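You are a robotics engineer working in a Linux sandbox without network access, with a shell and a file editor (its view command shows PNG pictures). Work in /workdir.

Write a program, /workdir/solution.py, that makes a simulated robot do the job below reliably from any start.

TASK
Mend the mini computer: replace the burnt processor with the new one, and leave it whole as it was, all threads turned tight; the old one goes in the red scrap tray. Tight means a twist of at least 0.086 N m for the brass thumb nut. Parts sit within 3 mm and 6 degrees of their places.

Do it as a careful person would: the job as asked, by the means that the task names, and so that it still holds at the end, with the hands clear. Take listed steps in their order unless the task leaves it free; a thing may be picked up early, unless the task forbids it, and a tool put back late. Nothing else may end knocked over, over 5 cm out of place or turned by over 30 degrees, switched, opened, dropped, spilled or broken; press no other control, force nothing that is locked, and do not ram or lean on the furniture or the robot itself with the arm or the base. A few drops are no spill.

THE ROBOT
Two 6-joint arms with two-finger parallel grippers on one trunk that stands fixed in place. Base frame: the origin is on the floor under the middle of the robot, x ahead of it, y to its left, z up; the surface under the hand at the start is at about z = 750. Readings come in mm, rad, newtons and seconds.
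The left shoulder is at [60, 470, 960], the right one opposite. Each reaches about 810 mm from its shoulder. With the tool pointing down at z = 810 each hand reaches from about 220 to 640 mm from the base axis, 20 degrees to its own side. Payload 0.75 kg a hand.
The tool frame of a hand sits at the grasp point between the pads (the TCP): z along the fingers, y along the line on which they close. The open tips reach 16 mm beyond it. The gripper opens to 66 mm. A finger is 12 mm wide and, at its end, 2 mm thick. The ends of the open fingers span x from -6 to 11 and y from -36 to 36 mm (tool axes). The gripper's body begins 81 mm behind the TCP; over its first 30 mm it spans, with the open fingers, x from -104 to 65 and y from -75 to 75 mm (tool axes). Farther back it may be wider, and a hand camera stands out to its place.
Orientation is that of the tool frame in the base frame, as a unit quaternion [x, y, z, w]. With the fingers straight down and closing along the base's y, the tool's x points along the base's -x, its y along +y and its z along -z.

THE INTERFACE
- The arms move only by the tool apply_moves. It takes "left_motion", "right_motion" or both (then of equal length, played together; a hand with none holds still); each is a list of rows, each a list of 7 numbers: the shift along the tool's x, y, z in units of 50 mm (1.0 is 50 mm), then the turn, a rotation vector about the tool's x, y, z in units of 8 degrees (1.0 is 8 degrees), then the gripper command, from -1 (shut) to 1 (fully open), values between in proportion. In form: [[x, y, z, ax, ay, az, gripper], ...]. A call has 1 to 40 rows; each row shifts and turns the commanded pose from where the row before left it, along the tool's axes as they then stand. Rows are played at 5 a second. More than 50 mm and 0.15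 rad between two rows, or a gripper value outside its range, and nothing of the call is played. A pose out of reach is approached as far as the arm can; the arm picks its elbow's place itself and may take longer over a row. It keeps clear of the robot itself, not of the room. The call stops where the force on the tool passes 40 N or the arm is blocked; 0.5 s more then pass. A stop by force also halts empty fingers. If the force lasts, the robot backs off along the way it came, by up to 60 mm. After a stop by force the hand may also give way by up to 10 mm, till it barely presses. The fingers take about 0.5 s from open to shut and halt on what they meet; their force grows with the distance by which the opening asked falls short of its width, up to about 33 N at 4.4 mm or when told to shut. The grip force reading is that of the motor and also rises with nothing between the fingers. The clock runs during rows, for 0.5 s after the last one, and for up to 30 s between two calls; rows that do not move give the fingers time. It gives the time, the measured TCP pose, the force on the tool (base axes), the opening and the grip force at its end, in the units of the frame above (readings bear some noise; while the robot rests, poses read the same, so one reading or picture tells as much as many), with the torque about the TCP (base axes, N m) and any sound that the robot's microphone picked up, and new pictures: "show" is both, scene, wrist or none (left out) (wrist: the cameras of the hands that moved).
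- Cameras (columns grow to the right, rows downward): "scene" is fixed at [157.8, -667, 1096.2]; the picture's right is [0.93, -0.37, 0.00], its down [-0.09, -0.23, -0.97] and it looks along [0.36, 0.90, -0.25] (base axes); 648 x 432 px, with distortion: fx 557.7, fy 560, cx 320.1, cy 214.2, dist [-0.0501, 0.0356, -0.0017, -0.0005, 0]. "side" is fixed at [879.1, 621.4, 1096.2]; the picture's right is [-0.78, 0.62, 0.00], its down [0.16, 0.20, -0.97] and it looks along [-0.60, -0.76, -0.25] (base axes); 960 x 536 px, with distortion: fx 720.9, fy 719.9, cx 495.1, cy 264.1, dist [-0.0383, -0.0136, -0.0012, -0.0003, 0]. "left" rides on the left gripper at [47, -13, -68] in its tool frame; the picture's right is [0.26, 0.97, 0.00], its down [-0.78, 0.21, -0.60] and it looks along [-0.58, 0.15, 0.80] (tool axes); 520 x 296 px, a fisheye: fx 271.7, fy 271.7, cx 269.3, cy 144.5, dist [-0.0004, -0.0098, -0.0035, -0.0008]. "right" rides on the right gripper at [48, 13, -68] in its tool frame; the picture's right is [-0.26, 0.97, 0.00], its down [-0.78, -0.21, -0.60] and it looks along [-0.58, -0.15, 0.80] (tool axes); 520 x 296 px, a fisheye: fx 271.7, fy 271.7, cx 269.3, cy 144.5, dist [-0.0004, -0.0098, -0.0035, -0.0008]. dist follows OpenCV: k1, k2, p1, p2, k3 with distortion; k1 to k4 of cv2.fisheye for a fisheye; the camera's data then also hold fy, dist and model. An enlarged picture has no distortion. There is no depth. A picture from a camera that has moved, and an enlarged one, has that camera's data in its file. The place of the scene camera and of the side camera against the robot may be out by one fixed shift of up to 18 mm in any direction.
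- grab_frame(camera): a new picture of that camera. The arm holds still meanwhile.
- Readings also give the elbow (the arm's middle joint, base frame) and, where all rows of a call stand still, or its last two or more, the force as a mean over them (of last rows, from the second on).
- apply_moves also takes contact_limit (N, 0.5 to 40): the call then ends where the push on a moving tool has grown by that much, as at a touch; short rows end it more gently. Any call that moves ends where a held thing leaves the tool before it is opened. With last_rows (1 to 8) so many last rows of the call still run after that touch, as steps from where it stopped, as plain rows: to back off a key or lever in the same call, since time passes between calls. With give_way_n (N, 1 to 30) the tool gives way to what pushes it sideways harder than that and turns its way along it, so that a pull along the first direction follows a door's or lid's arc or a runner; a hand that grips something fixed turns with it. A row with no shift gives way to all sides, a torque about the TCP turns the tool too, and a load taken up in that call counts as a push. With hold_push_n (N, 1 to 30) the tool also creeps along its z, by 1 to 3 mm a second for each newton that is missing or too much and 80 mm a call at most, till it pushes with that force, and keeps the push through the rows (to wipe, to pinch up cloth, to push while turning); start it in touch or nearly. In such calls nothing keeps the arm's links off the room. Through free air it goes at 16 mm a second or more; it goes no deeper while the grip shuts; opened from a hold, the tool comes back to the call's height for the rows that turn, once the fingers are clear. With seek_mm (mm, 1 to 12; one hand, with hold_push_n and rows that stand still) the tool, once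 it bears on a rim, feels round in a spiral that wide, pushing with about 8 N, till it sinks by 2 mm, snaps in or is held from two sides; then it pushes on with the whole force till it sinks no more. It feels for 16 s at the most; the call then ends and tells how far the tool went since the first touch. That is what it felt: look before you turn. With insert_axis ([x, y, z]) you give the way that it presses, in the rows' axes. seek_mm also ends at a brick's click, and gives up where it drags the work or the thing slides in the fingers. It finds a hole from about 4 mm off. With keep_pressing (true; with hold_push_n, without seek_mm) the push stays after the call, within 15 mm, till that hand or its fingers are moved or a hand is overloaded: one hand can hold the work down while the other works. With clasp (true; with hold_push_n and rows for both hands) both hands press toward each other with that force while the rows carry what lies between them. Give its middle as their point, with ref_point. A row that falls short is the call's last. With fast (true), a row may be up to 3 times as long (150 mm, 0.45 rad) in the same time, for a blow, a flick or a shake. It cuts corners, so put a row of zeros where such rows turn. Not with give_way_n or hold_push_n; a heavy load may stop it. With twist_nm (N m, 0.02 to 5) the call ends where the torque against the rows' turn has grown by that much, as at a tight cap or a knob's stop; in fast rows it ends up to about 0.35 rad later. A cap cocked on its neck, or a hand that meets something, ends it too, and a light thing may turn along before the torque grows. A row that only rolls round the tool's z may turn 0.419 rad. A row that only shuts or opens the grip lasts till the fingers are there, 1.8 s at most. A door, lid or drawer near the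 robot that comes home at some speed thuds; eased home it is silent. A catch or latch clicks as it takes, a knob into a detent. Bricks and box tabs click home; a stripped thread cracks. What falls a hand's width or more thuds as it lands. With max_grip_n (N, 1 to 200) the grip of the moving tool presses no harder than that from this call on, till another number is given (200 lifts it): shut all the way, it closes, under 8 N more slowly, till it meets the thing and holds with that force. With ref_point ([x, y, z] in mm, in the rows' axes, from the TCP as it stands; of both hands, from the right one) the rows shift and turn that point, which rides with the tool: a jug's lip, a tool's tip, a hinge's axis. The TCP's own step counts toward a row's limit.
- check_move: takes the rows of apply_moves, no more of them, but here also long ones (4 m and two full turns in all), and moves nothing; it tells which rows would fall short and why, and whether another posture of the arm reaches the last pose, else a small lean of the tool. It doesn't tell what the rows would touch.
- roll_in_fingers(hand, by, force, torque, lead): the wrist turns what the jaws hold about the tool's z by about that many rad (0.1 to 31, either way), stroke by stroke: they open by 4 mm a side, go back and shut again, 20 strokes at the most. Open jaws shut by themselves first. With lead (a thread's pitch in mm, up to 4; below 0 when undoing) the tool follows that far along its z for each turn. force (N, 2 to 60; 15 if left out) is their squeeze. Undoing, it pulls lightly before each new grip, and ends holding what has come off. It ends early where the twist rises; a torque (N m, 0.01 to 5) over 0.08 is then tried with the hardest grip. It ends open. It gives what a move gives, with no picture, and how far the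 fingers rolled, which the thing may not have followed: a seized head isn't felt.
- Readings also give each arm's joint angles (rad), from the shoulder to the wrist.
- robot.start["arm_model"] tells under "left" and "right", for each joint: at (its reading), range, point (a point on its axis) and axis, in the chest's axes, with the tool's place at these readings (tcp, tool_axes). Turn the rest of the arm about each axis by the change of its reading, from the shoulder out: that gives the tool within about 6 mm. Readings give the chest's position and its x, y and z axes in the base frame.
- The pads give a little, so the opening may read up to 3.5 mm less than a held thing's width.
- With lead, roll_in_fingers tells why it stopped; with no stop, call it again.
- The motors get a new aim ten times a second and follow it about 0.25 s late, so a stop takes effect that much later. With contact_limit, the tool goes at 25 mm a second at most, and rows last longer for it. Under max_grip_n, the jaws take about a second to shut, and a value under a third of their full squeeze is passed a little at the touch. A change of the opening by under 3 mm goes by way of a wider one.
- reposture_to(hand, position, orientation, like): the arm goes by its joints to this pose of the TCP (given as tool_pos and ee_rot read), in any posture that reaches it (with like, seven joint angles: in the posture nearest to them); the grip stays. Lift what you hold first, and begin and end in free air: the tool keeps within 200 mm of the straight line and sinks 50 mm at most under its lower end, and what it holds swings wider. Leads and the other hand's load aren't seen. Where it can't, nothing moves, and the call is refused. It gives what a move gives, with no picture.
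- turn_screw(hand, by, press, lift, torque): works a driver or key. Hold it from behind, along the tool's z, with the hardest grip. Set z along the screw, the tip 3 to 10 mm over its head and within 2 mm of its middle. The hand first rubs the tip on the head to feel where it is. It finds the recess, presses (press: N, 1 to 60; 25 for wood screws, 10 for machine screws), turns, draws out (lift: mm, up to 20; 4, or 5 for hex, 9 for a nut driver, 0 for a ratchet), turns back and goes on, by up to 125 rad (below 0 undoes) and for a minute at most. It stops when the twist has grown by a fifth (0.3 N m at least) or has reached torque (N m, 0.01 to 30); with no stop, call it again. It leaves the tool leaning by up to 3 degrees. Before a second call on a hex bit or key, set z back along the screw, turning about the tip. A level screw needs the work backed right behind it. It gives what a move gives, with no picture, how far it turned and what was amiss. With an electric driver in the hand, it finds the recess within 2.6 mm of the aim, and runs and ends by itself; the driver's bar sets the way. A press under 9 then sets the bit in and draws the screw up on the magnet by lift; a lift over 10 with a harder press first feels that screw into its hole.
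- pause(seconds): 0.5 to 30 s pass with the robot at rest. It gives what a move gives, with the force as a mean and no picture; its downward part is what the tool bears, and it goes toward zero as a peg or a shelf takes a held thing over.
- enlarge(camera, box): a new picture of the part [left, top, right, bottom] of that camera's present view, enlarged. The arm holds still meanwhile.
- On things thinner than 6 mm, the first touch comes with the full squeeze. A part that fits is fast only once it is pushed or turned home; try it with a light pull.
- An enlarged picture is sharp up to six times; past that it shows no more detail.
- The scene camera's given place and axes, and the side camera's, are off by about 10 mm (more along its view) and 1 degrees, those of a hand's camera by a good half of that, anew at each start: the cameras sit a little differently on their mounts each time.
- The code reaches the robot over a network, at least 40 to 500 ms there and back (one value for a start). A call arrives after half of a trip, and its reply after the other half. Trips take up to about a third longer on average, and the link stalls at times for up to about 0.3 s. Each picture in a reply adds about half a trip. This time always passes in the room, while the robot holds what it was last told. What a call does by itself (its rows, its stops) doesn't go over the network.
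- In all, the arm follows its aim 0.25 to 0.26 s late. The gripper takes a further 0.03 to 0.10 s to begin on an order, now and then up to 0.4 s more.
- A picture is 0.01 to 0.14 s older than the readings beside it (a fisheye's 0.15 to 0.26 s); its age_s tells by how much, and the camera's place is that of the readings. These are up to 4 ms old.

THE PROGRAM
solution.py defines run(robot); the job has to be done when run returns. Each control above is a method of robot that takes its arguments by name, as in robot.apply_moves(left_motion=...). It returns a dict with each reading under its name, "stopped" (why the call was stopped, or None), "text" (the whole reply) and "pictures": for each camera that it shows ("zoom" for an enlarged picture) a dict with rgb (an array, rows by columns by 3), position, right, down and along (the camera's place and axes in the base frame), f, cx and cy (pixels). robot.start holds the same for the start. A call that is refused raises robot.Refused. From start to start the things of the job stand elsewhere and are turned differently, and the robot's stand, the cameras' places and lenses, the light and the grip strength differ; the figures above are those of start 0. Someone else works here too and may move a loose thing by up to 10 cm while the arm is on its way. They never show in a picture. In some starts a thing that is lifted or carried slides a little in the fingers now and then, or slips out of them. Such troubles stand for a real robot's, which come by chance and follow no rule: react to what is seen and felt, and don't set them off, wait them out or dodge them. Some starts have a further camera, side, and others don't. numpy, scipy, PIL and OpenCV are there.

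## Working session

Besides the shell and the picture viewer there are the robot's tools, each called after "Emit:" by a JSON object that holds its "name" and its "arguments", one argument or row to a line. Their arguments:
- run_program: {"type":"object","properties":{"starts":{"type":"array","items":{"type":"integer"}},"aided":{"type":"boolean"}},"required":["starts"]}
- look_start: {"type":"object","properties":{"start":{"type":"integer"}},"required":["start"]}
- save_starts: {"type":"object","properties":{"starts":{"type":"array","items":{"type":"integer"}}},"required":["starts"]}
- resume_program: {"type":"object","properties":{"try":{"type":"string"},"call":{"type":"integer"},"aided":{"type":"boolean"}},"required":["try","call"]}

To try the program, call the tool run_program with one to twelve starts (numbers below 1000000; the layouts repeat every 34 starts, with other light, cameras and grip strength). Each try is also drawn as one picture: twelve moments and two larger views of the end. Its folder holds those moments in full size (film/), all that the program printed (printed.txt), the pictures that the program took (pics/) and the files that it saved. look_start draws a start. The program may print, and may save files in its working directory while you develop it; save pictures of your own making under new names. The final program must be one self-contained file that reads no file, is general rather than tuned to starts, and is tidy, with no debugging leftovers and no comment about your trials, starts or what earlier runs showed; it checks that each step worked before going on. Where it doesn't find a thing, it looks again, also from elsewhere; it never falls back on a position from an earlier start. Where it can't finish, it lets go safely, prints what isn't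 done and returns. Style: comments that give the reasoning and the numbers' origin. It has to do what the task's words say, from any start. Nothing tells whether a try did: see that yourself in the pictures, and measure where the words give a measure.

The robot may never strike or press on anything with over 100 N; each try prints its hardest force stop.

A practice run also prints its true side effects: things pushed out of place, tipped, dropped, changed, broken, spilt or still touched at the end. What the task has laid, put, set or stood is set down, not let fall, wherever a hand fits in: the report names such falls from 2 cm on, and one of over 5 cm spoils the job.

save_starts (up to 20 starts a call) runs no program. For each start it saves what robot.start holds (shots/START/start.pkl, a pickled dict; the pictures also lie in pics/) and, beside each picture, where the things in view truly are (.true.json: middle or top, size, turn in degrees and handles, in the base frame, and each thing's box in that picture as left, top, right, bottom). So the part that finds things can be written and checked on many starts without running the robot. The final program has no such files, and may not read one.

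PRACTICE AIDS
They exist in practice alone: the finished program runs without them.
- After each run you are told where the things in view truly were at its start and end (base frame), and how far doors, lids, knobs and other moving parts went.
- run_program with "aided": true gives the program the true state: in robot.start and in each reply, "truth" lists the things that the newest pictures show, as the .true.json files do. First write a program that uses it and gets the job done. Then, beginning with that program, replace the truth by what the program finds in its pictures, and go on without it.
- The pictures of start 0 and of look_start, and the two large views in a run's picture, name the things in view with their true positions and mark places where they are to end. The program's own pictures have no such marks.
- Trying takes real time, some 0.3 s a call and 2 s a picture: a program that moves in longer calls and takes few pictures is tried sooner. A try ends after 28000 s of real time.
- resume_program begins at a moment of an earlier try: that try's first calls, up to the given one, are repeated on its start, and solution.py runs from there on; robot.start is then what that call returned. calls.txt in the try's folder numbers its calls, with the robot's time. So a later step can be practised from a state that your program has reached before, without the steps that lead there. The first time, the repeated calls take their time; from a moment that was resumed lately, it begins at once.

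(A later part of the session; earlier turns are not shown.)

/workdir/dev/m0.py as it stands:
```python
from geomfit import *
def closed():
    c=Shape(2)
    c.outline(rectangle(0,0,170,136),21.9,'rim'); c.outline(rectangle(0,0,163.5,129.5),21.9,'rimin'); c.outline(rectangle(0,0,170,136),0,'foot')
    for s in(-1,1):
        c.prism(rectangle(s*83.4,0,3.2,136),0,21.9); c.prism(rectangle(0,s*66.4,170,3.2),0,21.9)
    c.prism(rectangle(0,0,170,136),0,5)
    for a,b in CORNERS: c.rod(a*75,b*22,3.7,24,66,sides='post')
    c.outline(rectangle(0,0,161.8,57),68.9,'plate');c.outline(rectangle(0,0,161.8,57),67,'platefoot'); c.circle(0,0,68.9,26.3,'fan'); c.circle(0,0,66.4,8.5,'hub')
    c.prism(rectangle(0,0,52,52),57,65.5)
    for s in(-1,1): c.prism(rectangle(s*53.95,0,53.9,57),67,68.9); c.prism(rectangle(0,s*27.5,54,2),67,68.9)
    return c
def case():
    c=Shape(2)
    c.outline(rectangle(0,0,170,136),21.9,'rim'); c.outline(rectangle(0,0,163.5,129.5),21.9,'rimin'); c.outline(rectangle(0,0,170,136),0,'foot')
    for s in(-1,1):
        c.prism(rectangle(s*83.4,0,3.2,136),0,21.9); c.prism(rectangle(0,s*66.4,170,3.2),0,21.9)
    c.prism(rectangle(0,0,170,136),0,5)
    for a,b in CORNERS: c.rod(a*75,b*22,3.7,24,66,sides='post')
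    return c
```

```bash
cd /workdir; cat src/a_geometry.py src/b_fit.py src/c_models.py
```

```text
import time

import cv2
import numpy as np
from scipy import ndimage
from scipy.spatial import ConvexHull
from scipy.spatial.transform import Rotation


# ----------------------------------------------------------------------------
# Poses: 4 x 4 matrices, millimetres
# ----------------------------------------------------------------------------

def pose(position=(0, 0, 0), rotation=None):
    T = np.eye(4)
    T[:3, 3] = position
    if rotation is not None:
        T[:3, :3] = rotation
    return T


def turn(rotvec):
    return Rotation.from_rotvec(rotvec).as_matrix()


def turn_of(R):
    return Rotation.from_matrix(R[:3, :3]).as_rotvec()


def flat(x, y, z, yaw=0.0):
    """The pose of a thing that lies level."""
    return pose((x, y, z), turn((0, 0, yaw)))


def inv(T):
    return pose(-T[:3, :3].T @ T[:3, 3], T[:3, :3].T)


def apply(T, points):
    return np.asarray(points, float) @ T[:3, :3].T + T[:3, 3]


def nudge(T, step):
    """T shifted by step[:3] and turned by step[3:], both in its own axes."""
    return T @ pose(step[:3], turn(step[3:]))


def gap_between(A, B):
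    """The step with which nudge() takes A to B."""
    D = inv(A) @ B
    return np.r_[D[:3, 3], turn_of(D)]


def yaw_of(T):
    return float(np.arctan2(T[1, 0] - T[0, 1], T[0, 0] + T[1, 1]))


def tilt_of(T):
    return float(np.arccos(np.clip(T[2, 2], -1, 1)))


def wrap(angle, period=2 * np.pi):
    return (angle + period / 2) % period - period / 2


def unit(v):
    return v / np.maximum(np.linalg.norm(v, axis=-1, keepdims=True), 1e-9)


DEG = np.pi / 180


# ----------------------------------------------------------------------------
# Pictures
# ----------------------------------------------------------------------------

FAINT_EDGE = 3.0        # slope of tone per pixel; the cameras' grain alone gives about 1


class Picture:
    """A picture with its lens. All points are given in the camera's own axes."""

    def __init__(self, data):
        self.rgb = np.ascontiguousarray(data["rgb"])
        self.height, self.width = self.rgb.shape[:2]
        self.f = np.array([data["f"], data.get("fy", data["f"])], float)
        self.centre = np.array([data["cx"], data["cy"]], float)
        self.model, self.dist = data.get("model"), data.get("dist")
        axes = np.array([data["right"], data["down"], data["along"]], float).T
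        self.told_pose = pose(data["position"], Rotation.from_matrix(axes).as_matrix())
        self.tone = cv2.GaussianBlur(self.rgb.astype(np.float32), (0, 0), 0.7)
        self.maps = {}

    def project(self, v):
        r, z = np.hypot(v[..., 0], v[..., 1]), v[..., 2]
        k = self.dist
        if self.model == "fisheye":
            angle = np.arctan2(r, z)
            a2 = angle ** 2
            radius = angle * (1 + a2 * (k[0] + a2 * (k[1] + a2 * (k[2] + a2 * k[3]))))
            xy, seen = v[..., :2] * (radius / np.maximum(r, 1e-9))[..., None], angle < 1.05
        else:
            xy, seen = v[..., :2] / np.maximum(z, 1e-3)[..., None], z > 1
            if k is not None:
                x, y = xy[..., 0], xy[..., 1]
                r2 = x * x + y * y
                s = 1 + r2 * (k[0] + r2 * (k[1] + r2 * k[4]))
                xy = np.stack([x * s + 2 * k[2] * x * y + k[3] * (r2 + 2 * x * x),
                               y * s + 2 * k[3] * x * y + k[2] * (r2 + 2 * y * y)], -1)
                seen &= r2 < 1
        return np.where(seen[..., None], xy * self.f + self.centre, -1e4)

    def rays(self, pixels):
        """Unit rays through pixels: project() undone by iteration."""
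        want = (np.asarray(pixels, float) - self.centre) / self.f
        xy = want.copy()
        for _ in range(8):
            if self.model == "fisheye":
                angle = np.linalg.norm(xy, axis=-1, keepdims=True)
                v = np.concatenate([xy * np.sinc(angle / np.pi), np.cos(angle)], -1)
            else:
                v = np.concatenate([xy, np.ones_like(xy[..., :1])], -1)
            got = self.project(v * 100)
            xy += np.where(got > -1e4, want - (got - self.centre) / self.f, 0)
        return unit(v)

    def holds(self, pixels, margin=2):
        return np.all((pixels >= margin) & (pixels <= np.array([self.width, self.height]) - 1 - margin), -1)

    def sample(self, pixels, image=None):
        """Values at a two-dimensional array of pixel places."""
        pixels = pixels.astype(np.float32)
        return cv2.remap(self.tone if image is None else image, pixels[..., 0], pixels[..., 1],
                         cv2.INTER_LINEAR, borderMode=cv2.BORDER_REPLICATE)

    def edge_maps(self, blur):
        """For eight directions of the normal: how much each pixel stands out as being near such an edge."""
        blur = round(blur * 2) / 2
        if blur not in self.maps:
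            tone = cv2.GaussianBlur(16 * np.sqrt(self.tone + 4), (0, 0), max(0.5, blur / 5))
            gx, gy = (cv2.Sobel(tone, cv2.CV_32F, *d, scale=1 / 8) for d in ((1, 0), (0, 1)))
            xx, xy, yy = (cv2.GaussianBlur((a * b).sum(-1), (0, 0), 1.5) for a, b in ((gx, gx), (gx, gy), (gy, gy)))
            maps = []
            for a in np.arange(8) * np.pi / 4:
                energy = np.maximum((xx - yy) * np.cos(a) + 2 * xy * np.sin(a) - 0.6 * (xx + yy), 0).astype(np.float32)
                strong = cv2.GaussianBlur(energy / (energy + 1.6 * FAINT_EDGE ** 2), (0, 0), blur)
                maps.append(strong - cv2.GaussianBlur(strong, (0, 0), 3 * blur + 3))
            self.maps[blur] = np.array(maps)
        return self.maps[blur]


# ----------------------------------------------------------------------------
# Shapes: convex solids that hide things, and edges to look for
# ----------------------------------------------------------------------------

class Shape:
    def __init__(self, spacing=1.5):
        self.spacing = spacing
        self.solids, self.rods = [], []
        self.points, self.tangents, self.strokes = np.zeros((0, 3)), np.zeros((0, 3)), np.zeros(0, int)
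        self.tags = []

    def _stroke(self, points, tangents, tag):
        self.points = np.vstack([self.points, points])
        self.tangents = np.vstack([self.tangents, unit(tangents)])
        self.strokes = np.r_[self.strokes, np.full(len(points), len(self.tags))]
        self.tags.append(tag)

    def line(self, a, b, tag):
        a, b = np.array(a, float), np.array(b, float)
        n = max(1, round(np.linalg.norm(b - a) / self.spacing))
        self._stroke(a + np.outer((np.arange(n) + 0.5) / n, b - a), np.tile(b - a, (n, 1)), tag)

    def outline(self, corners, z, tag):
        for a, b in zip(corners, np.roll(corners, -1, 0)):
            self.line((*a, z), (*b, z), tag)

    def circle(self, x, y, z, radius, tag):
        a = np.linspace(0, 2 * np.pi, max(12, round(2 * np.pi * radius / self.spacing)), endpoint=False)
        c, s = np.cos(a), np.sin(a)
        self._stroke(np.c_[x + radius * c, y + radius * s, z + 0 * a], np.c_[-s, c, 0 * a], tag)

    def solid(self, vertices):
        vertices = np.asarray(vertices, float)
        planes = np.unique(ConvexHull(vertices).equations.round(4), axis=0)
        middle = vertices.mean(0)
        self.solids.append((planes, middle, np.linalg.norm(vertices - middle, axis=1).max()))

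    def prism(self, corners, z0, z1, top=None, foot=None, sides=None):
        """An upright prism; top, foot and sides are the tags of those of its edges that are looked for."""
        self.solid([(*c, z) for c in corners for z in (z0, z1)])
        if top:
            self.outline(corners, z1, top)
        if foot:
            self.outline(corners, z0, foot)
        for c in corners if sides else ():
            self.line((*c, z0), (*c, z1), sides)

    def rod(self, x, y, radius, z0, z1, top=None, foot=None, sides=None):
        """An upright cylinder. Where its sides' outline lies depends on the view."""
        self.prism(polygon(x, y, radius, 12), z0, z1)
        if top:
            self.circle(x, y, z1, radius, top)
        if foot:
            self.circle(x, y, z0, radius, foot)
        if sides:
            self.rods.append((x, y, radius, z0, z1, len(self.tags)))
            self.tags += [sides, sides]

    def edges(self, eye):
        """Points, tangents and stroke numbers of all edges, seen from the point eye."""
        points, tangents, strokes = [self.points], [self.tangents], [self.strokes]
        for x, y, radius, z0, z1, stroke in self.rods:
            n = max(1, round((z1 - z0) / self.spacing))
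            dx, dy = eye[0] - x, eye[1] - y
            if np.hypot(dx, dy) < 1.5 * radius:
                continue
            for k, side in enumerate((-1, 1)):
                a = np.arctan2(dy, dx) + side * np.arccos(radius / np.hypot(dx, dy))
                points.append(np.c_[np.full(n, x + radius * np.cos(a)), np.full(n, y + radius * np.sin(a)),
                                    z0 + (z1 - z0) * (np.arange(n) + 0.5) / n])
                tangents.append(np.tile([0.0, 0, 1], (n, 1)))
                strokes.append(np.full(n, stroke + k))
        return np.vstack(points), np.vstack(tangents), np.concatenate(strokes)

    def hides(self, eye, points, swell=-0.05):
        """Which points lie behind one of the solids, each made larger by swell."""
        hidden = np.zeros(len(points), bool)
        way = points - eye
        length = np.linalg.norm(way, axis=1)
        for planes, middle, radius in self.solids:
            along = way @ (middle - eye) / length
            near = ~hidden & (np.sum((middle - eye) ** 2) - along ** 2 < (radius + abs(swell)) ** 2)
            if not near.any():
                continue
            rate = way[near] @ planes[:, :3].T
            room = swell - planes[:, 3] - planes[:, :3] @ eye
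            t = room / np.where(np.abs(rate) < 1e-9, 1e-9, rate)
            enter = np.where(rate < 0, t, 0).max(1)
            hidden[near] = enter < np.where(rate >= 0, t, 1).min(1).clip(max=1)
        return hidden


def rectangle(x, y, length, width):
    return np.array([(x + a * length / 2, y + b * width / 2) for a, b in CORNERS])


def polygon(x, y, radius, n, start=0.0):
    a = start + np.arange(n) * 2 * np.pi / n
    return np.c_[x + radius * np.cos(a), y + radius * np.sin(a)]


CORNERS = ((-1, -1), (1, -1), (1, 1), (-1, 1))


# ----------------------------------------------------------------------------
# Fitting a shape's edges to pictures
# ----------------------------------------------------------------------------

def twist_matrix(T):
    """Takes a small step in the axes of T to the same step in the axes that T is given in."""
    R, p = T[:3, :3], T[:3, 3]
    return np.block([[R, np.cross(p, R.T).T], [np.zeros((3, 3)), R]])


def spread(shift, angle, frame=None):
    """The covariance of a step from its standard deviations (mm, degrees) in the axes of frame."""
    C = np.diag(np.r_[np.broadcast_to(shift, 3), np.broadcast_to(angle, 3) * DEG] ** 2)
    if frame is not None:
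        C = twist_matrix(frame) @ C @ twist_matrix(frame).T
    return C


class View:
    """A picture, the camera's pose in some frame, and what may hide edges: (shape, pose, swell) in that frame."""

    def __init__(self, picture, camera, hiders=()):
        self.picture, self.camera, self.hiders = picture, camera, list(hiders)

    def edges(self, shape, T, tags=None):
        """The edge points in sight: strokes, points, pixels, normals and the pixels' rates with a step of T."""
        picture, eye = self.picture, self.camera[:3, 3]
        to_camera = inv(self.camera) @ T
        points, tangents, strokes = shape.edges(apply(inv(T), eye))
        pixels = picture.project(apply(to_camera, points))
        keep = picture.holds(pixels, 4)
        if tags is not None:
            keep &= np.array([tag in tags for tag in shape.tags])[strokes]
        for other, where, swell in [(shape, T, -0.05)] + self.hiders:
            keep[keep] = ~other.hides(apply(inv(where), eye), apply(inv(where) @ T, points[keep]), swell)
        points, tangents, strokes, pixels = points[keep], tangents[keep], strokes[keep], pixels[keep]
        rate = np.stack([picture.project(apply(to_camera, points + 0.01 * axis)) - pixels
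                         for axis in np.eye(3)], -1) * 100
        along = np.einsum("nij,nj->ni", rate, tangents)
        scale = np.linalg.norm(rate, axis=(1, 2)) / np.sqrt(2)
        rate = np.concatenate([rate, np.cross(points[:, None], rate)], -1)
        normals = unit(along)[:, ::-1] * (-1, 1)
        keep = np.linalg.norm(along, axis=1) > 0.2 * scale     # an edge seen end on shows no line
        return strokes[keep], points[keep], pixels[keep], normals[keep], rate[keep], scale[keep]

    def peaks(self, pixels, normals, reach):
        """Across each edge point: the offsets (px) of the steps in tone, and how sure each is (0 to 1)."""
        across = np.arange(-reach - 2, reach + 3, dtype=float)
        line = pixels[:, None] + across[:, None] * normals[:, None]
        along = (normals[:, ::-1] * (1, -1))[:, None]
        tone = sum(self.picture.sample(line + k * along) for k in (-3, -1.5, 0, 1.5, 3)) / 5
        slope = np.linalg.norm(tone[:, 2:] - tone[:, :-2], axis=-1) / 2
        before, here, after = slope[:, :-2], slope[:, 1:-1], slope[:, 2:]
        peak = (here > before) & (here >= after) & self.picture.holds(line[:, 2:-2])
        offsets = across[2:-2] + np.where(peak, (after - before) / np.maximum(4 * here - 2 * before - 2 * after, 1e-6), 0)
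        # Between dark faces a smaller step counts: it is weighed as a step in the tone's square root.
        strength = here ** 2 * 64 / (tone[:, 2:-2].mean(-1) + 4)
        return offsets, peak * strength / (strength + FAINT_EDGE ** 2)


class Fit:
    """A fitted pose, its covariance (a step in its own axes), and the share of its edges that were found."""

    def __init__(self, T, covariance, found, tags):
        self.T, self.covariance, self.found, self.tags = T, covariance, found, tags
        self.count = len(found)
        self.score = float(found.mean()) if len(found) else 0.0

    def share(self, *tags):
        mine = np.isin(self.tags, tags)
        return float(self.found[mine].mean()) if mine.sum() >= 4 else 0.0


def refine(views, shape, T, prior, covariance, slack, tags=None):
    """Pulls the shape's edges onto the nearest edges in the views, from slack (mm) off at the most.

    Each point is drawn to a weighted mean of the steps in tone across it. The window narrows from
    round to round, so that single strong edges nearby don't catch the fit early.
    """
    information = np.linalg.inv(covariance)
    windows = np.geomspace(max(slack, 0.3) / 1.5, 0.08, 4 + int(2 * np.log2(max(slack, 0.3) / 0.3)))
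    for group in np.array_split(windows, max(2, len(windows) // 3)):
        parts = []
        for k, view in enumerate(views):
            strokes, _, pixels, normals, rate, scale = view.edges(shape, T, tags)
            if len(strokes):
                parts.append((strokes, np.einsum("ni,nij->nj", normals, rate), scale, pixels, normals, view))
        if not parts:
            return Fit(T, covariance, np.zeros(0), np.zeros(0, str))
        strokes, J, scale = (np.concatenate([part[i] for part in parts]) for i in range(3))
        reach = int(min(60, 3 + 2.5 * group[0] * np.median(scale)))
        offsets, sure = (np.concatenate(x) for x in zip(*[p[5].peaks(p[3], p[4], reach) for p in parts]))
        # The points of one edge share its errors of about 0.07 mm, so a long edge doesn't count without end.
        variance = 0.4 ** 2 + np.bincount(strokes)[strokes] * (0.07 * scale) ** 2
        drift, step = gap_between(prior, T), np.zeros(6)
        for window in np.repeat(group, 3):
            width = np.maximum(window * scale, 0.8)[:, None]
            weight = sure * np.exp(-0.5 * ((offsets - (J @ step)[:, None]) / width) ** 2)
            total = weight.sum(1)
            aim = (weight * offsets).sum(1) / np.maximum(total, 1e-9)
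            scatter = (weight * (offsets - aim[:, None]) ** 2).sum(1) / np.maximum(total, 1e-9)
            trust = total / (total + 0.3) / (variance + scatter)
            H = J.T @ (J * trust[:, None]) + information
            step = np.linalg.solve(H, J.T @ (trust * aim) - information @ drift)
        T = nudge(T, step)
    width = np.maximum(0.15 * scale, 0.9)[:, None]
    found = (sure * np.exp(-0.5 * ((offsets - (J @ step)[:, None]) / width) ** 2)).max(1)
    return Fit(T, np.linalg.inv(H), found, np.array(shape.tags)[strokes])


def screw(steps):
    """The poses that a constant screw motion by each step leads to: turns about far axes stay exact."""
    v, w = steps[:, :3], steps[:, 3:]
    angle = np.maximum(np.linalg.norm(w, axis=1, keepdims=True), 1e-4)
    wv = np.cross(w, v)
    return turn(w), v + (1 - np.cos(angle)) / angle ** 2 * wv + (angle - np.sin(angle)) / angle ** 3 * np.cross(w, wv)


def scan(view, shape, T, covariance, tags, budget, keep):
    """The likeliest poses within 3 standard deviations of T, the grid's pitch (mm) and the uncertainty it leaves.

    The poses tried form a grid along those directions of the uncertainty that move the edges most.
    """
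    _, points, pixels, normals, rate, scale = view.edges(shape, T, tags)
    if len(points) < 10:
        return [], 0.0, covariance
    few = slice(None, None, 1 + len(points) // 160)
    points, normals, rate, scale = points[few], normals[few], rate[few], np.median(scale)
    root = np.linalg.cholesky(covariance)
    _, effect, axes = np.linalg.svd(rate.reshape(-1, 6) @ root / np.sqrt(len(points)), full_matrices=False)
    axes = axes @ root.T
    pitch = 3.0
    while np.prod(2 * np.round(3 * effect / pitch) + 1) > budget:
        pitch *= 1.1
    counts = np.round(3 * effect / pitch).astype(int)
    grid = np.stack(np.meshgrid(*[np.arange(-n, n + 1) * pitch / e for n, e in zip(counts, effect)], indexing="ij"), -1)
    inside = np.linalg.norm(grid, axis=-1) < 3.7
    R, p = screw(grid[inside] @ axes)
    moved = apply(inv(view.camera) @ T, points @ R.transpose(0, 2, 1) + p[:, None]).astype(np.float32)
    pixels = view.picture.project(moved)
    seen = view.picture.holds(pixels, 0)
    u, v = np.moveaxis(np.where(seen[..., None], pixels + 0.5, 0).astype(int), -1, 0)
    sectors = np.round(np.arctan2(normals[:, 1], normals[:, 0]) / (np.pi / 8)).astype(int) % 8
    scores, index = np.zeros(inside.shape), np.zeros(inside.shape, int)
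    scores[inside] = (view.picture.edge_maps(0.5 * pitch)[sectors, v, u] * seen).mean(1)
    index[inside] = np.arange(len(p))
    tops = np.argwhere((scores == ndimage.maximum_filter(scores, 3)) & (scores > 0))
    tops = sorted(map(tuple, tops), key=lambda top: -scores[top])[:keep]
    left = axes.T @ np.diag(np.minimum(1, 0.6 * pitch / effect) ** 2) @ axes
    return [T @ pose(p[index[top]], R[index[top]]) for top in tops], pitch / scale, left


def locate(views, shape, T, covariance, tags=None, budget=20000):
    """The best fit of the shape near T, however many edges of other things lie between."""
    view = views[0]
    starts, pitch, left = scan(view, shape, T, covariance, tags, budget, 5)
    fits = [refine(views, shape, start, T, covariance, max(0.6, 1.2 * pitch), tags) for start in [T] + starts]
    if pitch > 1.5:
        # A coarse grid tells roughly where to look: a finer one goes round each of its best places.
        for start in starts:
            nearer, fine, _ = scan(view, shape, start, left, tags, budget // 3, 2)
            fits += [refine(views, shape, near, T, covariance, max(0.6, 1.2 * fine), tags) for near in nearer]
    most = max(1, np.median([fit.count for fit in fits]))
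    best = max(fits, key=lambda fit: fit.score * min(1, fit.count / most))
    return refine(views, shape, best.T, T, covariance, 0.6, tags)


# ----------------------------------------------------------------------------
# The shapes of the fingers and of the parts, measured in enlarged pictures (mm)
# ----------------------------------------------------------------------------

TIP = 16.0              # the fingers' ends lie this far beyond the TCP
TIP_X = 2.8             # and their middle this far off the wrist's axis


def fingers(opening):
    """The two fingers, in the tool frame. Each is a hollow wedge that grows wider and thicker toward the hand."""
    shape = Shape(1.0)
    for side in (-1, 1):
        def corner(back, near, outer):
            x = 5 + 0.195 * back if near else -5 - 0.364 * back
            y = 1.8 + 0.444 * back if outer else -0.07 + 0.103 * back
            return np.array([TIP_X + x, side * (opening / 2 + y), TIP - back])

        shape.solid([corner(back, near, outer) for back in (0, 70) for near in (0, 1) for outer in (0, 1)])
        shape.solid([corner(back, 1, outer) + (x, 0, 0) for back, x in ((40, 0), (50, 9), (75, 12), (75, -9))
                     for outer in (0, 1)])
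        shape.line(corner(0, 0, 0), corner(0, 1, 0), "finger")
        shape.line(corner(0, 0, 0), corner(45, 0, 0), "finger")
        shape.line(corner(0, 1, 1), corner(36, 1, 1), "finger")
        apex = np.array([TIP_X - 1.27, corner(17.7, 0, 0)[1] - 0.01 * side, TIP - 17.7])
        for near in (0, 1):
            shape.line(apex, apex + corner(25, near, 0) - corner(0, near, 0), "hollow")
    return shape
```

```bash
cd /workdir; cat src/d_arm.py; cat dev/x.py
```

```text
# ----------------------------------------------------------------------------
# The arms
# ----------------------------------------------------------------------------

FULL_OPENING = 66.0
MOVING_JOINTS = [0, 1, 3, 4, 5, 6]      # the third of the seven readings belongs to no joint
STRAIGHT_ELBOW = 0.2                    # the elbow's reading with the arm stretched out


class Trouble(Exception):
    """A step didn't work out."""


def pointing_down(position, yaw=0.0, pitch=0.0):
    """A tool pose with the fingers down. The camera looks toward the bearing yaw, with pitch more steeply."""
    return pose(position, turn((0, 0, yaw)) @ np.diag([-1.0, 1.0, -1.0]) @ turn((0, pitch, 0)))


def between(A, B, share):
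    """The pose on the straight way from A to B."""
    return pose(A[:3, 3] + share * (B[:3, 3] - A[:3, 3]), A[:3, :3] @ turn(share * turn_of(inv(A) @ B)))


def raised(T, height):
    return pose((0, 0, height)) @ T


class Chain:
    """The joints of one arm, from robot.start["arm_model"]."""

    def __init__(self, model, chest):
        self.zero = np.array(model["at"])[MOVING_JOINTS]
        self.limits = np.array(model["range"])[MOVING_JOINTS]
        self.points = np.array(model["point"])[MOVING_JOINTS] + chest
        self.axes = unit(np.array(model["axis"])[MOVING_JOINTS])
        self.tool = pose(np.array(model["tcp"]) + chest, turn(turn_of(np.array(model["tool_axes"]).T)))
        self.shoulder = self.points[1]

    def forward(self, q):
        """The tool's pose, and its rates (shift, turn; base axes) with each joint."""
        M, axes, points = np.eye(4), [], []
        for axis, point, R in zip(self.axes, self.points, turn(self.axes * (q - self.zero)[:, None])):
            axes.append(M[:3, :3] @ axis)
            points.append(apply(M, point))
            M = M @ pose(point - R @ point, R)
        T = M @ self.tool
        return T, np.vstack([np.cross(axes, T[:3, 3] - np.array(points)).T, np.transpose(axes)])

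    def solve(self, T, q):
        """The joint angles near q that give the tool pose T, or None."""
        weight = np.array([1, 1, 1, 200, 200, 200.0])
        q = np.array(q, float)
        for _ in range(60):
            now, J = self.forward(q)
            error = np.r_[T[:3, 3] - now[:3, 3], turn_of(T[:3, :3] @ now[:3, :3].T)] * weight
            if np.linalg.norm(error) < 0.01:
                return q
            J = J * weight[:, None]
            step = np.linalg.solve(J.T @ J + 4 * np.eye(6), J.T @ error)
            q += step * min(1, 0.3 / np.abs(step).max())
            q[2] = max(q[2], STRAIGHT_ELBOW + 0.02)
        return None


class Arm:
    """One arm, moved in true poses: the joints' zero errors and their friction are allowed for here.

    A joint comes to rest short of its aim by sag + band when it went up, by sag - band when it went down.
    Both are learnt from the readings as the arm moves, and added to the rows.
    """

    def __init__(self, robot, side):
        self.robot, self.side = robot, side
        start = robot.start
        self.chain = Chain(start["arm_model"][side], np.array(start["chest position"]))
        self.offsets = np.zeros(6)
        self.opening = FULL_OPENING
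        self.take(start)
        self.aim, self.heading = self.q.copy(), np.zeros(6)
        self.lag = np.c_[np.zeros(6), np.array([3, 12, 4, 4, 4, 3]) * 1e-3]
        self.lag_covariance = np.array([np.diag([s, b]) ** 2 for s, b in zip((2, 8, 5, 4, 4, 4), (1, 5, 2, 1, 1, 1))]) * 1e-6
        self.lens = Picture(start["pictures"][side])
        self.told_eye = inv(self.read_pose) @ self.lens.told_pose
        self.eye = self.told_eye

    def take(self, reply):
        """Keeps the readings of a reply."""
        side = self.side
        self.reply = reply
        self.read_pose = pose(reply[side + "_tool_pos"], Rotation.from_quat(reply[side + "_ee_rot"]).as_matrix())
        self.q = np.array(reply[side + "_joint angles"])[MOVING_JOINTS]
        self.gap = reply[side + "_finger_gap"]
        return reply

    @property
    def tool(self):
        return self.chain.forward(self.q + self.offsets)[0]

    @property
    def camera(self):
        return self.tool @ self.eye

    def joints_for(self, T, near=None):
        """The readings at which the tool is truly at T, or None where the arm can't get there with room to spare."""
        q = self.chain.solve(T, (self.q if near is None else near) + self.offsets)
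        if q is None:
            return None
        q = q - self.offsets
        inside = np.all((q > self.chain.limits[:, 0] + 0.04) & (q < self.chain.limits[:, 1] - 0.04))
        return q if inside and q[2] > STRAIGHT_ELBOW + 0.12 else None

    def line(self, goals, speed):
        """Joint readings, one set a row, along straight lines through the goals; speed in mm a second."""
        T, path = self.tool, [self.q]
        for goal in goals:
            step = gap_between(T, goal)
            count = int(np.ceil(max(np.linalg.norm(step[:3]) / (speed / 5), np.linalg.norm(step[3:]) / 0.12, 1e-6)))
            for k in range(count):
                path.append(self.joints_for(between(T, goal, (k + 1) / count), path[-1]))
                if path[-1] is None:
                    raise Trouble(f"the {self.side} arm can't reach {goal[:3, 3].round()}")
            T = goal
        return path[1:]

    def follow(self, path, rest=1, **options):
        """Plays a path of joint readings. Returns why the arm was stopped, or None."""
        aims, place, heading = [self.aim], self.q.copy(), self.heading.copy()
        moved = np.zeros(6, bool)
        for q in path:
            going = np.abs(q - place) > 0.0007          # half a step of the joints' encoders
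            fresh = np.where(going, np.sign(q - place), heading)
            lag = self.lag[:, 0] + self.lag[:, 1] * fresh
            if np.any((fresh != heading)[:3]) and len(path) > 1 and len(aims) == 1:
                aims.append(np.where(fresh != heading, place + lag, aims[-1]))      # take up the slack first
            heading, moved, place = fresh, moved | going, np.where(going, q, place)
            aims.append(np.where(going, q + lag, aims[-1]))
        before = self.q
        stopped = self.play([self.chain.forward(aim)[0] for aim in aims], rest, **options)
        self.aim, self.heading = aims[-1], heading
        if stopped:
            self.lose_aim()
        else:
            self.learn(moved, np.abs(self.q - before))
        return stopped

    def play(self, poses, rest, **options):
        rows = []
        for A, B in zip(poses, poses[1:]):
            step = gap_between(A, B)
            count = int(np.ceil(max(np.linalg.norm(step[:3]) / 48, np.linalg.norm(step[3:]) / 0.145, 1e-6)))
            for k in range(count):
                rows.append(self.row(gap_between(between(A, B, k / count), between(A, B, (k + 1) / count))))
        rows += [self.row()] * rest
        for first in range(0, len(rows), 40):
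            reply = self.take(self.robot.apply_moves(**{self.side + "_motion": rows[first:first + 40]}, **options))
            if reply["stopped"] or "out of reach" in reply["text"]:
                return reply["stopped"] or "out of reach"
        return None

    def row(self, step=np.zeros(6)):
        return [float(x) for x in (*step[:3] / 50, *step[3:] / (8 * DEG), 2 * self.opening / FULL_OPENING - 1)]

    def learn(self, moved, travel):
        """A Kalman step for the sag and the band of each joint that moved."""
        for j in range(6):
            P = self.lag_covariance[j]
            P += np.diag([0.0007 ** 2 + (0.02 * travel[1:3].sum() * (j in (1, 2))) ** 2, (0.003 * travel[j]) ** 2])
            if moved[j]:
                h = np.array([1, self.heading[j]])
                gain = P @ h / (h @ P @ h + 0.002 ** 2)
                self.lag[j] += gain * (self.aim[j] - self.q[j] - h @ self.lag[j])
                P -= np.outer(gain, h @ P)
        self.lag[:, 1] = np.clip(self.lag[:, 1], 0.001, 0.03)

    def lose_aim(self):
        """After a call that moved the arm by itself, its aim is known only to lie near where it stands."""
        self.aim, self.heading = self.q + self.lag[:, 0], np.zeros(6)
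        self.lag_covariance[:, 0, 0] += 0.006 ** 2

    def move(self, *goals, speed=150, **options):
        stopped = self.follow(self.line(goals, speed), **options)
        if stopped:
            raise Trouble(f"the {self.side} arm was stopped: {stopped}")

    def grip(self, opening, **options):
        self.opening = float(np.clip(opening, 0, FULL_OPENING))
        self.take(self.robot.apply_moves(**{self.side + "_motion": [self.row()]}, **options))

    def roll_rows(self, angle, rate=0.41):
        """Rows that turn the last joint alone, so that the fingers turn about their own axis."""
        count = int(np.ceil(abs(angle) / rate))
        sense = np.sign(self.chain.axes[5] @ self.chain.tool[:3, 2])
        self.aim[5] += angle
        return [self.row(np.r_[0, 0, 0, 0, 0, sense * angle / count])] * count

    def run(self, rows, **options):
        return self.take(self.robot.apply_moves(**{self.side + "_motion": rows}, **options))["stopped"]
"""exploration harness: everything of src + helpers"""
from v import *
from m0 import closed
import os,json
LOG=open('log.txt','a') if os.path.basename(os.path.dirname(os.getcwd()))=='runs' else sys.stdout
def log(*a): print(*a,file=LOG,flush=True)
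class Rec:
    """robot proxy that counts calls, keeps pictures"""
    def __init__(s,robot): s.robot=robot; s.start=robot.start; s.n=0; s.Refused=robot.Refused; s.truth=robot.start.get('truth')
    def __getattr__(s,name):
        f=getattr(s.robot,name)
        def call(**k):
            r=f(**k); s.n+=1
            if r.get('truth'): s.truth=r['truth']
            extra=[l for l in r['text'].split('\n') if not l.startswith(('time_s','left_','right_','chest','left joints','right joints'))]
            if extra and name!='enlarge': log('  #',s.n,name,{a:b for a,b in k.items() if 'motion' not in a},extra)
            return r
        return call
def state(a,tag='',goal=None):
    r=a.reply; h=a.side; T=a.tool
    e='' if goal is None else 'err %s %s'%(T[:3,3]-goal[:3,3],turn_of(T[:3,:3]@goal[:3,:3].T)/DEG)
    log(a.robot.n,tag,'t',r['time_s'],T[:3,3],e,'F',r[h+'_force'],r[h+'_torque'],'gap',a.gap,r[h+'_grasp_force'])
def zoom(a,point=None,half=120,box=None,tag='z'):
    if box is None:
        u=a.lens.project(apply(inv(a.camera),point)); hx,hy=np.broadcast_to(half,2)
        u=np.clip(u,[hx,hy],[520-hx,296-hy]); box=[u[0]-hx,u[1]-hy,u[0]+hx,u[1]+hy]
    d=a.robot.enlarge(camera=a.side,box=[int(b) for b in box])['pictures']['zoom']
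    pickle.dump(dict(pic=d,tool=a.tool,eye=a.eye,q=a.q,opening=a.opening,gap=a.gap,truth=a.robot.truth),open('%03d_%s.pkl'%(a.robot.n,tag),'wb'))
    return Picture(d)
def save(robot,**k):
    for v in k.values():
        if isinstance(v,Arm): v.robot=None
    pickle.dump((robot.n,k),open('state_%03d.pkl'%robot.n,'wb'))
    for v in k.values():
        if isinstance(v,Arm): v.robot=robot
    log('saved at call',robot.n)
def load(robot,f):
    robot.n,k=pickle.load(open(f,'rb'))
    for v in k.values():
        if isinstance(v,Arm): v.robot=robot
    return k
def calibrate(a,views):
    from scipy.optimize import least_squares
    C0=a.chain.forward(views[0][0]+a.offsets)[0]@views[0][1]; x0=np.r_[a.offsets,C0[:2,3],750,yaw_of(C0)]
    def res(x):
        C=flat(*x[6:]); R=[x[:6]/(3*DEG),[(x[8]-750)/2]]
        for q,Tto in views: R.append(gap_between(a.chain.forward(q+x[:6])[0],C@inv(Tto))/np.r_[1,1,1,.25*DEG,.25*DEG,.25*DEG])
        return np.concatenate(R)
    r=least_squares(res,x0,x_scale='jac'); a.offsets=r.x[:6]; log('offsets',a.offsets/DEG,'rms',r.fun[7:].std(),r.x[6:])
    return flat(*r.x[6:])
def look(a,shape,T,cov,point=None,half=120,tag='z',hiders=(),pic=None,tags=None):
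    pic=pic or zoom(a,T[:3,3] if point is None else point,half,tag=tag)
    v=View(pic,a.camera,[(fingers(a.gap),a.tool,1.0)]+list(hiders))
    f=locate([v],shape,T,cov,tags); g=gap_between(T,f.T)
    log(a.robot.n,'look',tag,'%.2f'%f.score,f.count,g[:3],g[3:]/DEG,'tilt %.2f'%(tilt_of(f.T)/DEG))
    return f,pic
def shot(f):
    d=pickle.load(open(f,'rb')); d['picture']=Picture(d['pic']); d['camera']=d['tool']@d['eye']; return d
def tr(robot,*names): return [(t['name'][:9],t['centre'],t['yaw'],t['tilt']) for t in robot.truth if 'yaw' in t and 'centre' in t and any(n in t['name'] for n in names)]
def tool_yaw(a): return float(np.arctan2(-a.tool[1,0],-a.tool[0,0]))
def recase(a,C,pt,half=140):
    from m0 import case
    f,_=look(a,case(),C,spread(2.5,.7),apply(C,pt),half); return flat(*f.T[:3,3],yaw_of(f.T))
def park(a,P,z,opening,tag):
    a.move(P@pointing_down([0,0,z+60]),P@pointing_down([0,0,z+10])); zoom(a,apply(a.tool,[0,0,16]),110,tag=tag+'held')
    for dz in(4,0,-3): g=P@pointing_down([0,0,z+dz]); a.move(g,speed=20); state(a,'lower',g)
    a.grip(opening); a.move(P@pointing_down([0,0,z+40]),speed=60); zoom(a,P[:3,3],100,tag=tag+'parked')
```

```bash
cd /workdir; cat /tmp/g4.py; cat dev/geomfit.py; cat dev/v.py; cat dev/m0.py; cat solution.py
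```

```text
import sys; sys.path.insert(0,'/workdir/dev')
from x import *
def fixed(n):
    class S(Shape):
        def line(s,a,b,tag,k=None):
            a,b=np.array(a,float),np.array(b,float); m=n(np.linalg.norm(b-a)); s._stroke(a+np.outer((np.arange(m)+.5)/m,b-a),np.tile(b-a,(m,1)),tag)
    return S
def build(p):
    c=Shape(1.37)
    c.outline(rectangle(0,0,170,136),24,'rim'); c.outline(rectangle(0,0,170-2*p['wall'],136-2*p['wall']),24,'rimin'); c.outline(rectangle(0,0,170,136),p['foot'],'foot')
    for s in(-1,1):
        c.prism(rectangle(s*83.45,0,3.1,136),3,23.95); c.prism(rectangle(0,s*66.45,170,3.1),3,23.95)
        c.prism(rectangle(s*p['px'],p['py'],p['pl'],p['pw']),14,p['pz'],top='port')
        for x,y in((p['c1x'],p['c1y']),(p['c2x'],p['c2y']),(p['c3x'],p['c3y'])): c.rod(s*x,y,p['cr'],14,p['cz'],top='cap')
        c.rod(s*p['nx'],0,3.4,14,46.5)
    c.prism(rectangle(0,0,169,135),3,13)
    c.prism(rectangle(0,p['ry'],p['rl'],p['rw']),14,p['rz'],top='ram')
    for a,b in CORNERS:
        c.rod(a*p['ox'],b*p['oy'],p['or'],18,p['oz'],sides='post',top='posttop'); c.rod(a*p['ox'],b*p['oy'],p['pinr'],69.2,73.2,sides='pin')
    s=Shape(1.37); h=p['sk']/2
    s.prism(rectangle(0,0,2*h,2*h),25,p['sz']-.05)
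    for k in range(-7,8):
        for e in(-1,1):
            for sd in(-1,1): s.line((k*p['fp']+e*p['ft']/2,sd*8,p['sz']),(k*p['fp']+e*p['ft']/2,sd*27,p['sz']),'fin')
            s.line((k*p['fp']-.5,e*h,p['sz']),(k*p['fp']+.5,e*h,p['sz']),'finend')
    b=Shape(1.37); b.prism(rectangle(0,0,p['bl'],p['bw']),p['bz0'],p['bz'],top='bar',foot='barfoot')
    n=Shape(1.0)
    for sd in(-1,1): n.rod(sd*p['nx'],0,p['nr'],p['nz0'],p['nz'],top='nut',foot='nutfoot',sides='nutside'); n.circle(sd*p['nx'],0,p['nz'],p['hr'],'nuthole')
    k=Shape(1.0)
    k.prism(rectangle(0,0,2*p['so'],2*p['so']),p['board'],p['ledge'],foot='sockfoot')
    for q in range(4):
        R=turn((0,0,q*np.pi/2))
        def ln(a,b,t): k.line(R@a,R@b,t)
        ln((-10,p['so'],p['ledge']),(10,p['so'],p['ledge']),'ledge')
        for e in(-1,1):
            ln((e*11,p['so'],p['wz']),(e*18.7,p['so'],p['wz']),'sockwall'); ln((e*p['we'],19.5,p['wz']-.7),(e*p['we'],p['so'],p['wz']),'wallend')
            k.solid([R@v for x in(11,19) for v in((e*x,19.1,21),(e*x,p['so'],21),(e*x,19.1,p['wz']-1.3),(e*x,p['so'],p['wz']))])
            k.solid([R@v for x in(p['g0'],p['g1']) for v in((e*x,p['gi'],15),(e*x,p['go'],15),(e*x,p['gi'],p['gc']),(e*x,p['go'],p['gz']),(e*x,p['go']-.8,p['gz']))])
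            ln((e*p['g0'],p['go'],p['gz']),(e*p['g1'],p['go'],p['gz']),'guide'); ln((e*p['g0'],p['gi'],p['gc']),(e*p['g1'],p['gi'],p['gc']),'gch')
            ln((e*p['g0'],p['gi'],16),(e*p['g0'],p['gi'],p['gc']),'gv');ln((e*p['g0'],p['go'],16),(e*p['g0'],p['go'],p['gz']),'gv')
    ch=Shape(1.0); ch.prism(rectangle(0,0,p['cs'],p['cs']),21,p['csz'],top='substrate'); 
    ch.prism(rectangle(0,0,p['ls']-.5,p['ls']-.5),22,p['lz']-.05)
    for q in range(4): R=turn((0,0,q*np.pi/2)); ch.line(R@(-12.5,p['ls']/2,p['lz']),R@(12.5,p['ls']/2,p['lz']),'lid')
    ch.prism(np.array([(-p['ta'],-p['ta']),(-p['tb'],-p['ta']),(-p['ta'],-p['tb'])]),22.5,p['tz'],top='mark')
    return dict(case=c,sink=s,bar=b,nuts=n,socket=k,chip=ch)
par=dict(wall=3.2,foot=2,px=30,py=55,pl=40.3,pw=14.2,pz=21.5,c1x=68.8,c1y=38,c2x=72,c2y=-36.2,c3x=71.2,c3y=-44.1,cr=3,cz=21.5,nx=46,ry=-58.1,rl=69,rw=2,rz=22.4,ox=75,oy=22,oz=69,pinr=1.7,sk=56,sz=47,fp=3.9,ft=1.2,bl=108,bw=12,bz0=47,bz=53,nr=8.7,nz0=56,nz=65,hr=2.1,
  so=21.3,board=15.2,ledge=21,wz=24.5,we=10.7,g0=22,g1=28,gi=28.6,go=31,gc=28,gz=32,cs=37.5,csz=22.3,ls=30.4,lz=25,ta=18.4,tb=8.5,tz=25)
par['or']=3.7
obs=[dict(o,parts=['case','sink','bar','nuts']) for o in pickle.load(open('/tmp/obs_stack.pkl','rb'))]+[dict(o,parts=['case','socket','chip']) for o in pickle.load(open('/tmp/obs_socket.pkl','rb'))]
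for o in obs: o['T']=raised(o['T'],-2.1)
geomfit(build,par,list(par),obs,8,(.7,.12))
ims=[]
B=build(par)
for i,k in((2,0),(3,1),(7,1),(9,1)):
    o=obs[i]; v=o['views'][k]; T=inv(v.camera)@o['T']; ims.append(draw(v.picture,[(B[n],T) for n in o['parts']],[(a,inv(v.camera)@b) for a,b,_ in v.hiders],1.5))
mont(ims,'/tmp/m.png',2)
from v import *
def geomfit(build,par,free,obs,rounds=6,win=(1.0,.15),verbose=True):
    """build(par)->dict name->Shape in a common frame. obs: list of dict(views=[View],T=pose,parts=[names]); each obs has a free 6-dof pose"""
    for it,w in enumerate(np.geomspace(win[0],win[1],rounds)):
        n=len(free); H=np.zeros((n+6*len(obs),)*2); g=np.zeros(len(H)); 
        base=build(par); pert=[]
        for k in free:
            p=dict(par); p[k]+=1e-3; pert.append(build(p))
        stats={}
        for io,o in enumerate(obs):
          for name in o['parts']:
            for v in o['views']:
                sh=base[name]; T=o['T']; eye=apply(inv(T),v.camera[:3,3])
                v2=View(v.picture,v.camera,v.hiders+[(base[m],T,-.05) for m in o['parts'] if m!=name])
                st,P,u,nr,rate,sc=v2.edges(sh,T)
                if not len(P): continue
                allP=sh.edges(eye)[0]
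                from scipy.spatial import cKDTree
                idx=cKDTree(allP).query(P)[1]
                Jp=np.einsum('ni,nij->nj',nr,rate); J=np.zeros((len(P),len(H))); J[:,n+6*io:n+6*io+6]=Jp
                for k,pb in enumerate(pert):
                    Q=pb[name].edges(eye)[0]
                    if len(Q)!=len(allP): continue
                    J[:,k]=(Jp[:,:3]*(Q[idx]-P)).sum(1)*1e3
                off,sure=v2.peaks(u,nr,int(3+2.5*w*np.median(sc)))
                wt=sure*np.exp(-.5*(off/np.maximum(w*sc,.8)[:,None])**2); tot=wt.sum(1); aim=(wt*off).sum(1)/np.maximum(tot,1e-9)
                sca=(wt*(off-aim[:,None])**2).sum(1)/np.maximum(tot,1e-9)
                tr=tot/(tot+.3)/(.16+np.bincount(st)[st]*(.05*sc)**2+sca)
                H+=J.T@(J*tr[:,None]); g+=J.T@(tr*aim)
                for t,f in zip(np.array(sh.tags)[st],(sure*np.exp(-.5*(off/np.maximum(.15*sc,.9)[:,None])**2)).max(1)): stats.setdefault(t,[]).append(f)
        pr=np.r_[np.full(n,1.),np.tile([.01,.01,.01,100,100,100],len(obs))]
        for io,o in enumerate(obs):
            if 'stiff' in o: pr[n+6*io:n+6*io+6]+=o['stiff']
        x=np.linalg.solve(H+np.diag(pr),g); sd=np.sqrt(np.diag(np.linalg.inv(H+np.diag(pr))))
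        for k,name in enumerate(free): par[name]+=x[k]
        for io,o in enumerate(obs): o['T']=nudge(o['T'],x[n+6*io:n+6*io+6])
    if verbose:
        print(' '.join('%s=%.2f(%.2f)'%(k,par[k],s) for k,s in zip(free,sd)))
        print(' '.join('%s:%.2f/%d'%(t,np.mean(f),len(f)) for t,f in stats.items()))
    return par
def loadpic(f):
    import json; from PIL import Image
    d=json.load(open(f+'.json')); d['rgb']=np.array(Image.open(f+'.png').convert('RGB')); return Picture(d)
import sys,glob,pickle; sys.path.insert(0,'/workdir/dev')
for f in sorted(glob.glob('/workdir/src/[a-y]_*.py')): exec(compile(open(f).read(),f,'exec'),globals())
from mont import mont
def draw(pic,items,hid=(),scale=1,col=None):
    im=cv2.resize(pic.rgb,None,fx=scale,fy=scale,interpolation=cv2.INTER_CUBIC)
    cols=[(255,0,0),(0,255,255),(255,255,0),(255,0,255),(0,255,0),(255,128,0)]
    for k,(sh,T) in enumerate(items):
        P,t,st=sh.edges(inv(T)[:3,3]); V=apply(T,P); ok=np.ones(len(P),bool)
        for s2,T2 in list(items)+list(hid): ok&=~s2.hides(inv(T2)[:3,3],apply(inv(T2),V))
        u=pic.project(V); ok&=pic.holds(u,0)
        for p in (u[ok]+.5)*scale-.5: cv2.circle(im,(int(p[0]*16+.5),int(p[1]*16+.5)),int(16*.6),col or cols[k%6],-1,cv2.LINE_AA,4)
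    return im
def rect(pic,T,z,x,y,res,grid=10):
    X,Y=np.meshgrid(np.arange(x[0],x[1],res),np.arange(y[1],y[0],-res))
    u=pic.project(apply(T,np.stack([X,Y,0*X+z],-1))); im=pic.sample(u,pic.rgb); im[~pic.holds(u,0)]=0
    if grid:
        o=im.copy()
        for g in range(int(np.ceil(x[0]/grid))*grid,int(x[1]),grid):
            c=round((g-x[0])/res); cv2.line(o,(c,0),(c,o.shape[0]),(255,255,0),1); cv2.putText(im,str(g),(c+1,10),0,.35,(255,255,0)); cv2.putText(o,str(g),(c+1,10),0,.35,(255,255,0))
        for g in range(int(np.ceil(y[0]/grid))*grid,int(y[1]),grid):
            c=round((y[1]-g)/res); cv2.line(o,(0,c),(o.shape[1],c),(255,255,0),1); cv2.putText(im,str(g),(0,c-1),0,.35,(255,255,0)); cv2.putText(o,str(g),(0,c-1),0,.35,(255,255,0))
        im=cv2.addWeighted(im,.7,o,.3,0)
    return im
def pnp(pic,P,u,T0):
    from scipy.optimize import least_squares
    r=least_squares(lambda s:(pic.project(apply(nudge(T0,s),P))-u).ravel(),np.zeros(6),x_scale=[1,1,1,.01,.01,.01])
    return nudge(T0,r.x),np.abs(r.fun).max()
def rd(r,h): return pose(r[h+'_tool_pos'],Rotation.from_quat(r[h+'_ee_rot']).as_matrix())
np.set_printoptions(precision=2,suppress=True,linewidth=200)
from geomfit import *
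def closed():
    c=Shape(2)
    c.outline(rectangle(0,0,170,136),21.9,'rim'); c.outline(rectangle(0,0,163.5,129.5),21.9,'rimin'); c.outline(rectangle(0,0,170,136),0,'foot')
    for s in(-1,1):
        c.prism(rectangle(s*83.4,0,3.2,136),0,21.9); c.prism(rectangle(0,s*66.4,170,3.2),0,21.9)
    c.prism(rectangle(0,0,170,136),0,5)
    for a,b in CORNERS: c.rod(a*75,b*22,3.7,24,66,sides='post')
    c.outline(rectangle(0,0,161.8,57),68.9,'plate');c.outline(rectangle(0,0,161.8,57),67,'platefoot'); c.circle(0,0,68.9,26.3,'fan'); c.circle(0,0,66.4,8.5,'hub')
    c.prism(rectangle(0,0,52,52),57,65.5)
    for s in(-1,1): c.prism(rectangle(s*53.95,0,53.9,57),67,68.9); c.prism(rectangle(0,s*27.5,54,2),67,68.9)
    return c
def case():
    c=Shape(2)
    c.outline(rectangle(0,0,170,136),21.9,'rim'); c.outline(rectangle(0,0,163.5,129.5),21.9,'rimin'); c.outline(rectangle(0,0,170,136),0,'foot')
    for s in(-1,1):
        c.prism(rectangle(s*83.4,0,3.2,136),0,21.9); c.prism(rectangle(0,s*66.4,170,3.2),0,21.9)
    c.prism(rectangle(0,0,170,136),0,5)
    for a,b in CORNERS: c.rod(a*75,b*22,3.7,24,66,sides='post')
    return c
import sys; sys.path.insert(0,'/workdir/dev')
from x import *
def run(robot):
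    robot=Rec(robot); k=load(robot,'/workdir/runs/014_start13/state_209.pkl'); L,R,C=k['L'],k['R'],k['C']
    L.move(raised(L.tool,20)); park(L,flat(450,440,750,0),16,30,'bar')
    L.move(raised(L.tool,60),C@pointing_down([0,0,120])); L.grip(66); C=recase(L,C,[0,0,40])
    zoom(L,apply(C,[0,0,40]),60,tag='sink')
    L.move(C@pointing_down([0,0,72])); C=recase(L,C,[0,0,40])
    g=C@pointing_down([0,0,50]); L.move(g,speed=30); state(L,'sink',g); save(robot,L=L,R=R,C=C); L.grip(0); state(L,'shut'); zoom(L,apply(C,[0,0,40]),140,tag='sinkheld')
    for dz in (5,15,60):
        g2=raised(g,dz); L.move(g2,speed=20); state(L,'up',g2); zoom(L,apply(C,[0,0,40+dz]),140,tag='sinkheld'); log(tr(robot,'mini','sink','proc'))
    save(robot,L=L,R=R,C=C)
    park(L,flat(350,435,750,0),25,66,'sink')
    L.move(raised(L.tool,70))
    for k,(off,yaw,pitch) in enumerate([((-30,0,860),0,0),((0,30,860),-87,0),((-60,0,830),0,-15),((0,-20,860),60,10)]):
        g=pointing_down(np.r_[C[:2,3]+off[:2],off[2]],yaw*DEG,pitch*DEG); L.move(g)
        C=recase(L,C,[0,0,20]); zoom(L,apply(C,[0,0,22]),55,tag='socket')
    log([t for t in robot.truth if 'proc' in t['name'] or 'sock' in t['name']])
    t=[t for t in robot.truth if 'new' in t['name']][0]; N=np.array(t['centre'])+[7,-4,0]
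    for off,yaw,pitch in [((0,0,70),-30,0),((-40,0,50),0,-15),((0,40,50),-100,-15)]:
        L.move(raised(L.tool,20),pointing_down(N+off,yaw*DEG,pitch*DEG)); zoom(L,N,75,tag='new')
    save(robot,L=L,R=R,C=C)
```

```bash
cd /workdir; sed -i 's/^from x import \*/from x import *\nfrom geomfit import geomfit/' /tmp/g4.py; time python /tmp/g4.py
```

```text
wall=3.24(0.01) foot=2.32(0.07) px=29.98(0.01) py=54.97(0.02) pl=40.25(0.03) pw=14.26(0.02) pz=21.96(0.03) c1x=69.03(0.03) c1y=37.99(0.04) c2x=71.93(0.04) c2y=-35.99(0.03) c3x=70.93(0.04) c3y=-43.97(0.03) cr=2.92(0.01) cz=21.63(0.04) nx=45.97(0.02) ry=-57.89(0.02) rl=68.06(0.11) rw=1.82(0.03) rz=22.97(0.04) ox=74.94(0.02) oy=21.95(0.01) oz=68.46(0.03) pinr=1.77(0.02) sk=56.14(0.03) sz=46.83(0.02) fp=3.91(0.00) ft=1.46(0.01) bl=107.64(0.06) bw=11.92(0.02) bz0=47.00(0.04) bz=52.46(0.03) nr=8.75(0.01) nz0=55.79(0.04) nz=64.63(0.03) hr=1.77(0.02) so=21.50(0.01) board=16.18(0.06) ledge=20.95(0.04) wz=23.20(0.03) we=11.11(0.01) g0=22.47(0.01) g1=28.00(1.00) gi=28.43(0.01) go=31.41(0.01) gc=27.99(0.04) gz=29.66(0.04) cs=37.21(0.03) csz=22.22(0.04) ls=30.09(0.03) lz=24.97(0.04) ta=18.39(0.02) tb=8.56(0.04) tz=25.41(0.05) or=3.60(0.01)
rim:0.94/3139 rimin:0.91/3109 foot:0.83/616 port:0.95/1651 cap:0.86/642 ram:0.96/832 posttop:0.66/488 post:0.77/2456 pin:0.70/180 fin:0.80/7678 finend:0.75/267 bar:0.78/1306 barfoot:0.79/770 nut:0.81/1034 nutfoot:0.70/570 nuthole:0.67/228 nutside:0.63/329 sockfoot:0.69/346 ledge:0.82/636 sockwall:0.75/512 wallend:0.63/128 guide:0.80/336 gch:0.63/360 gv:0.69/1319 substrate:0.70/1104 lid:0.70/784 mark:0.79/272
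real	0m24.989s
user	0m35.799s
sys	0m0.726s
```

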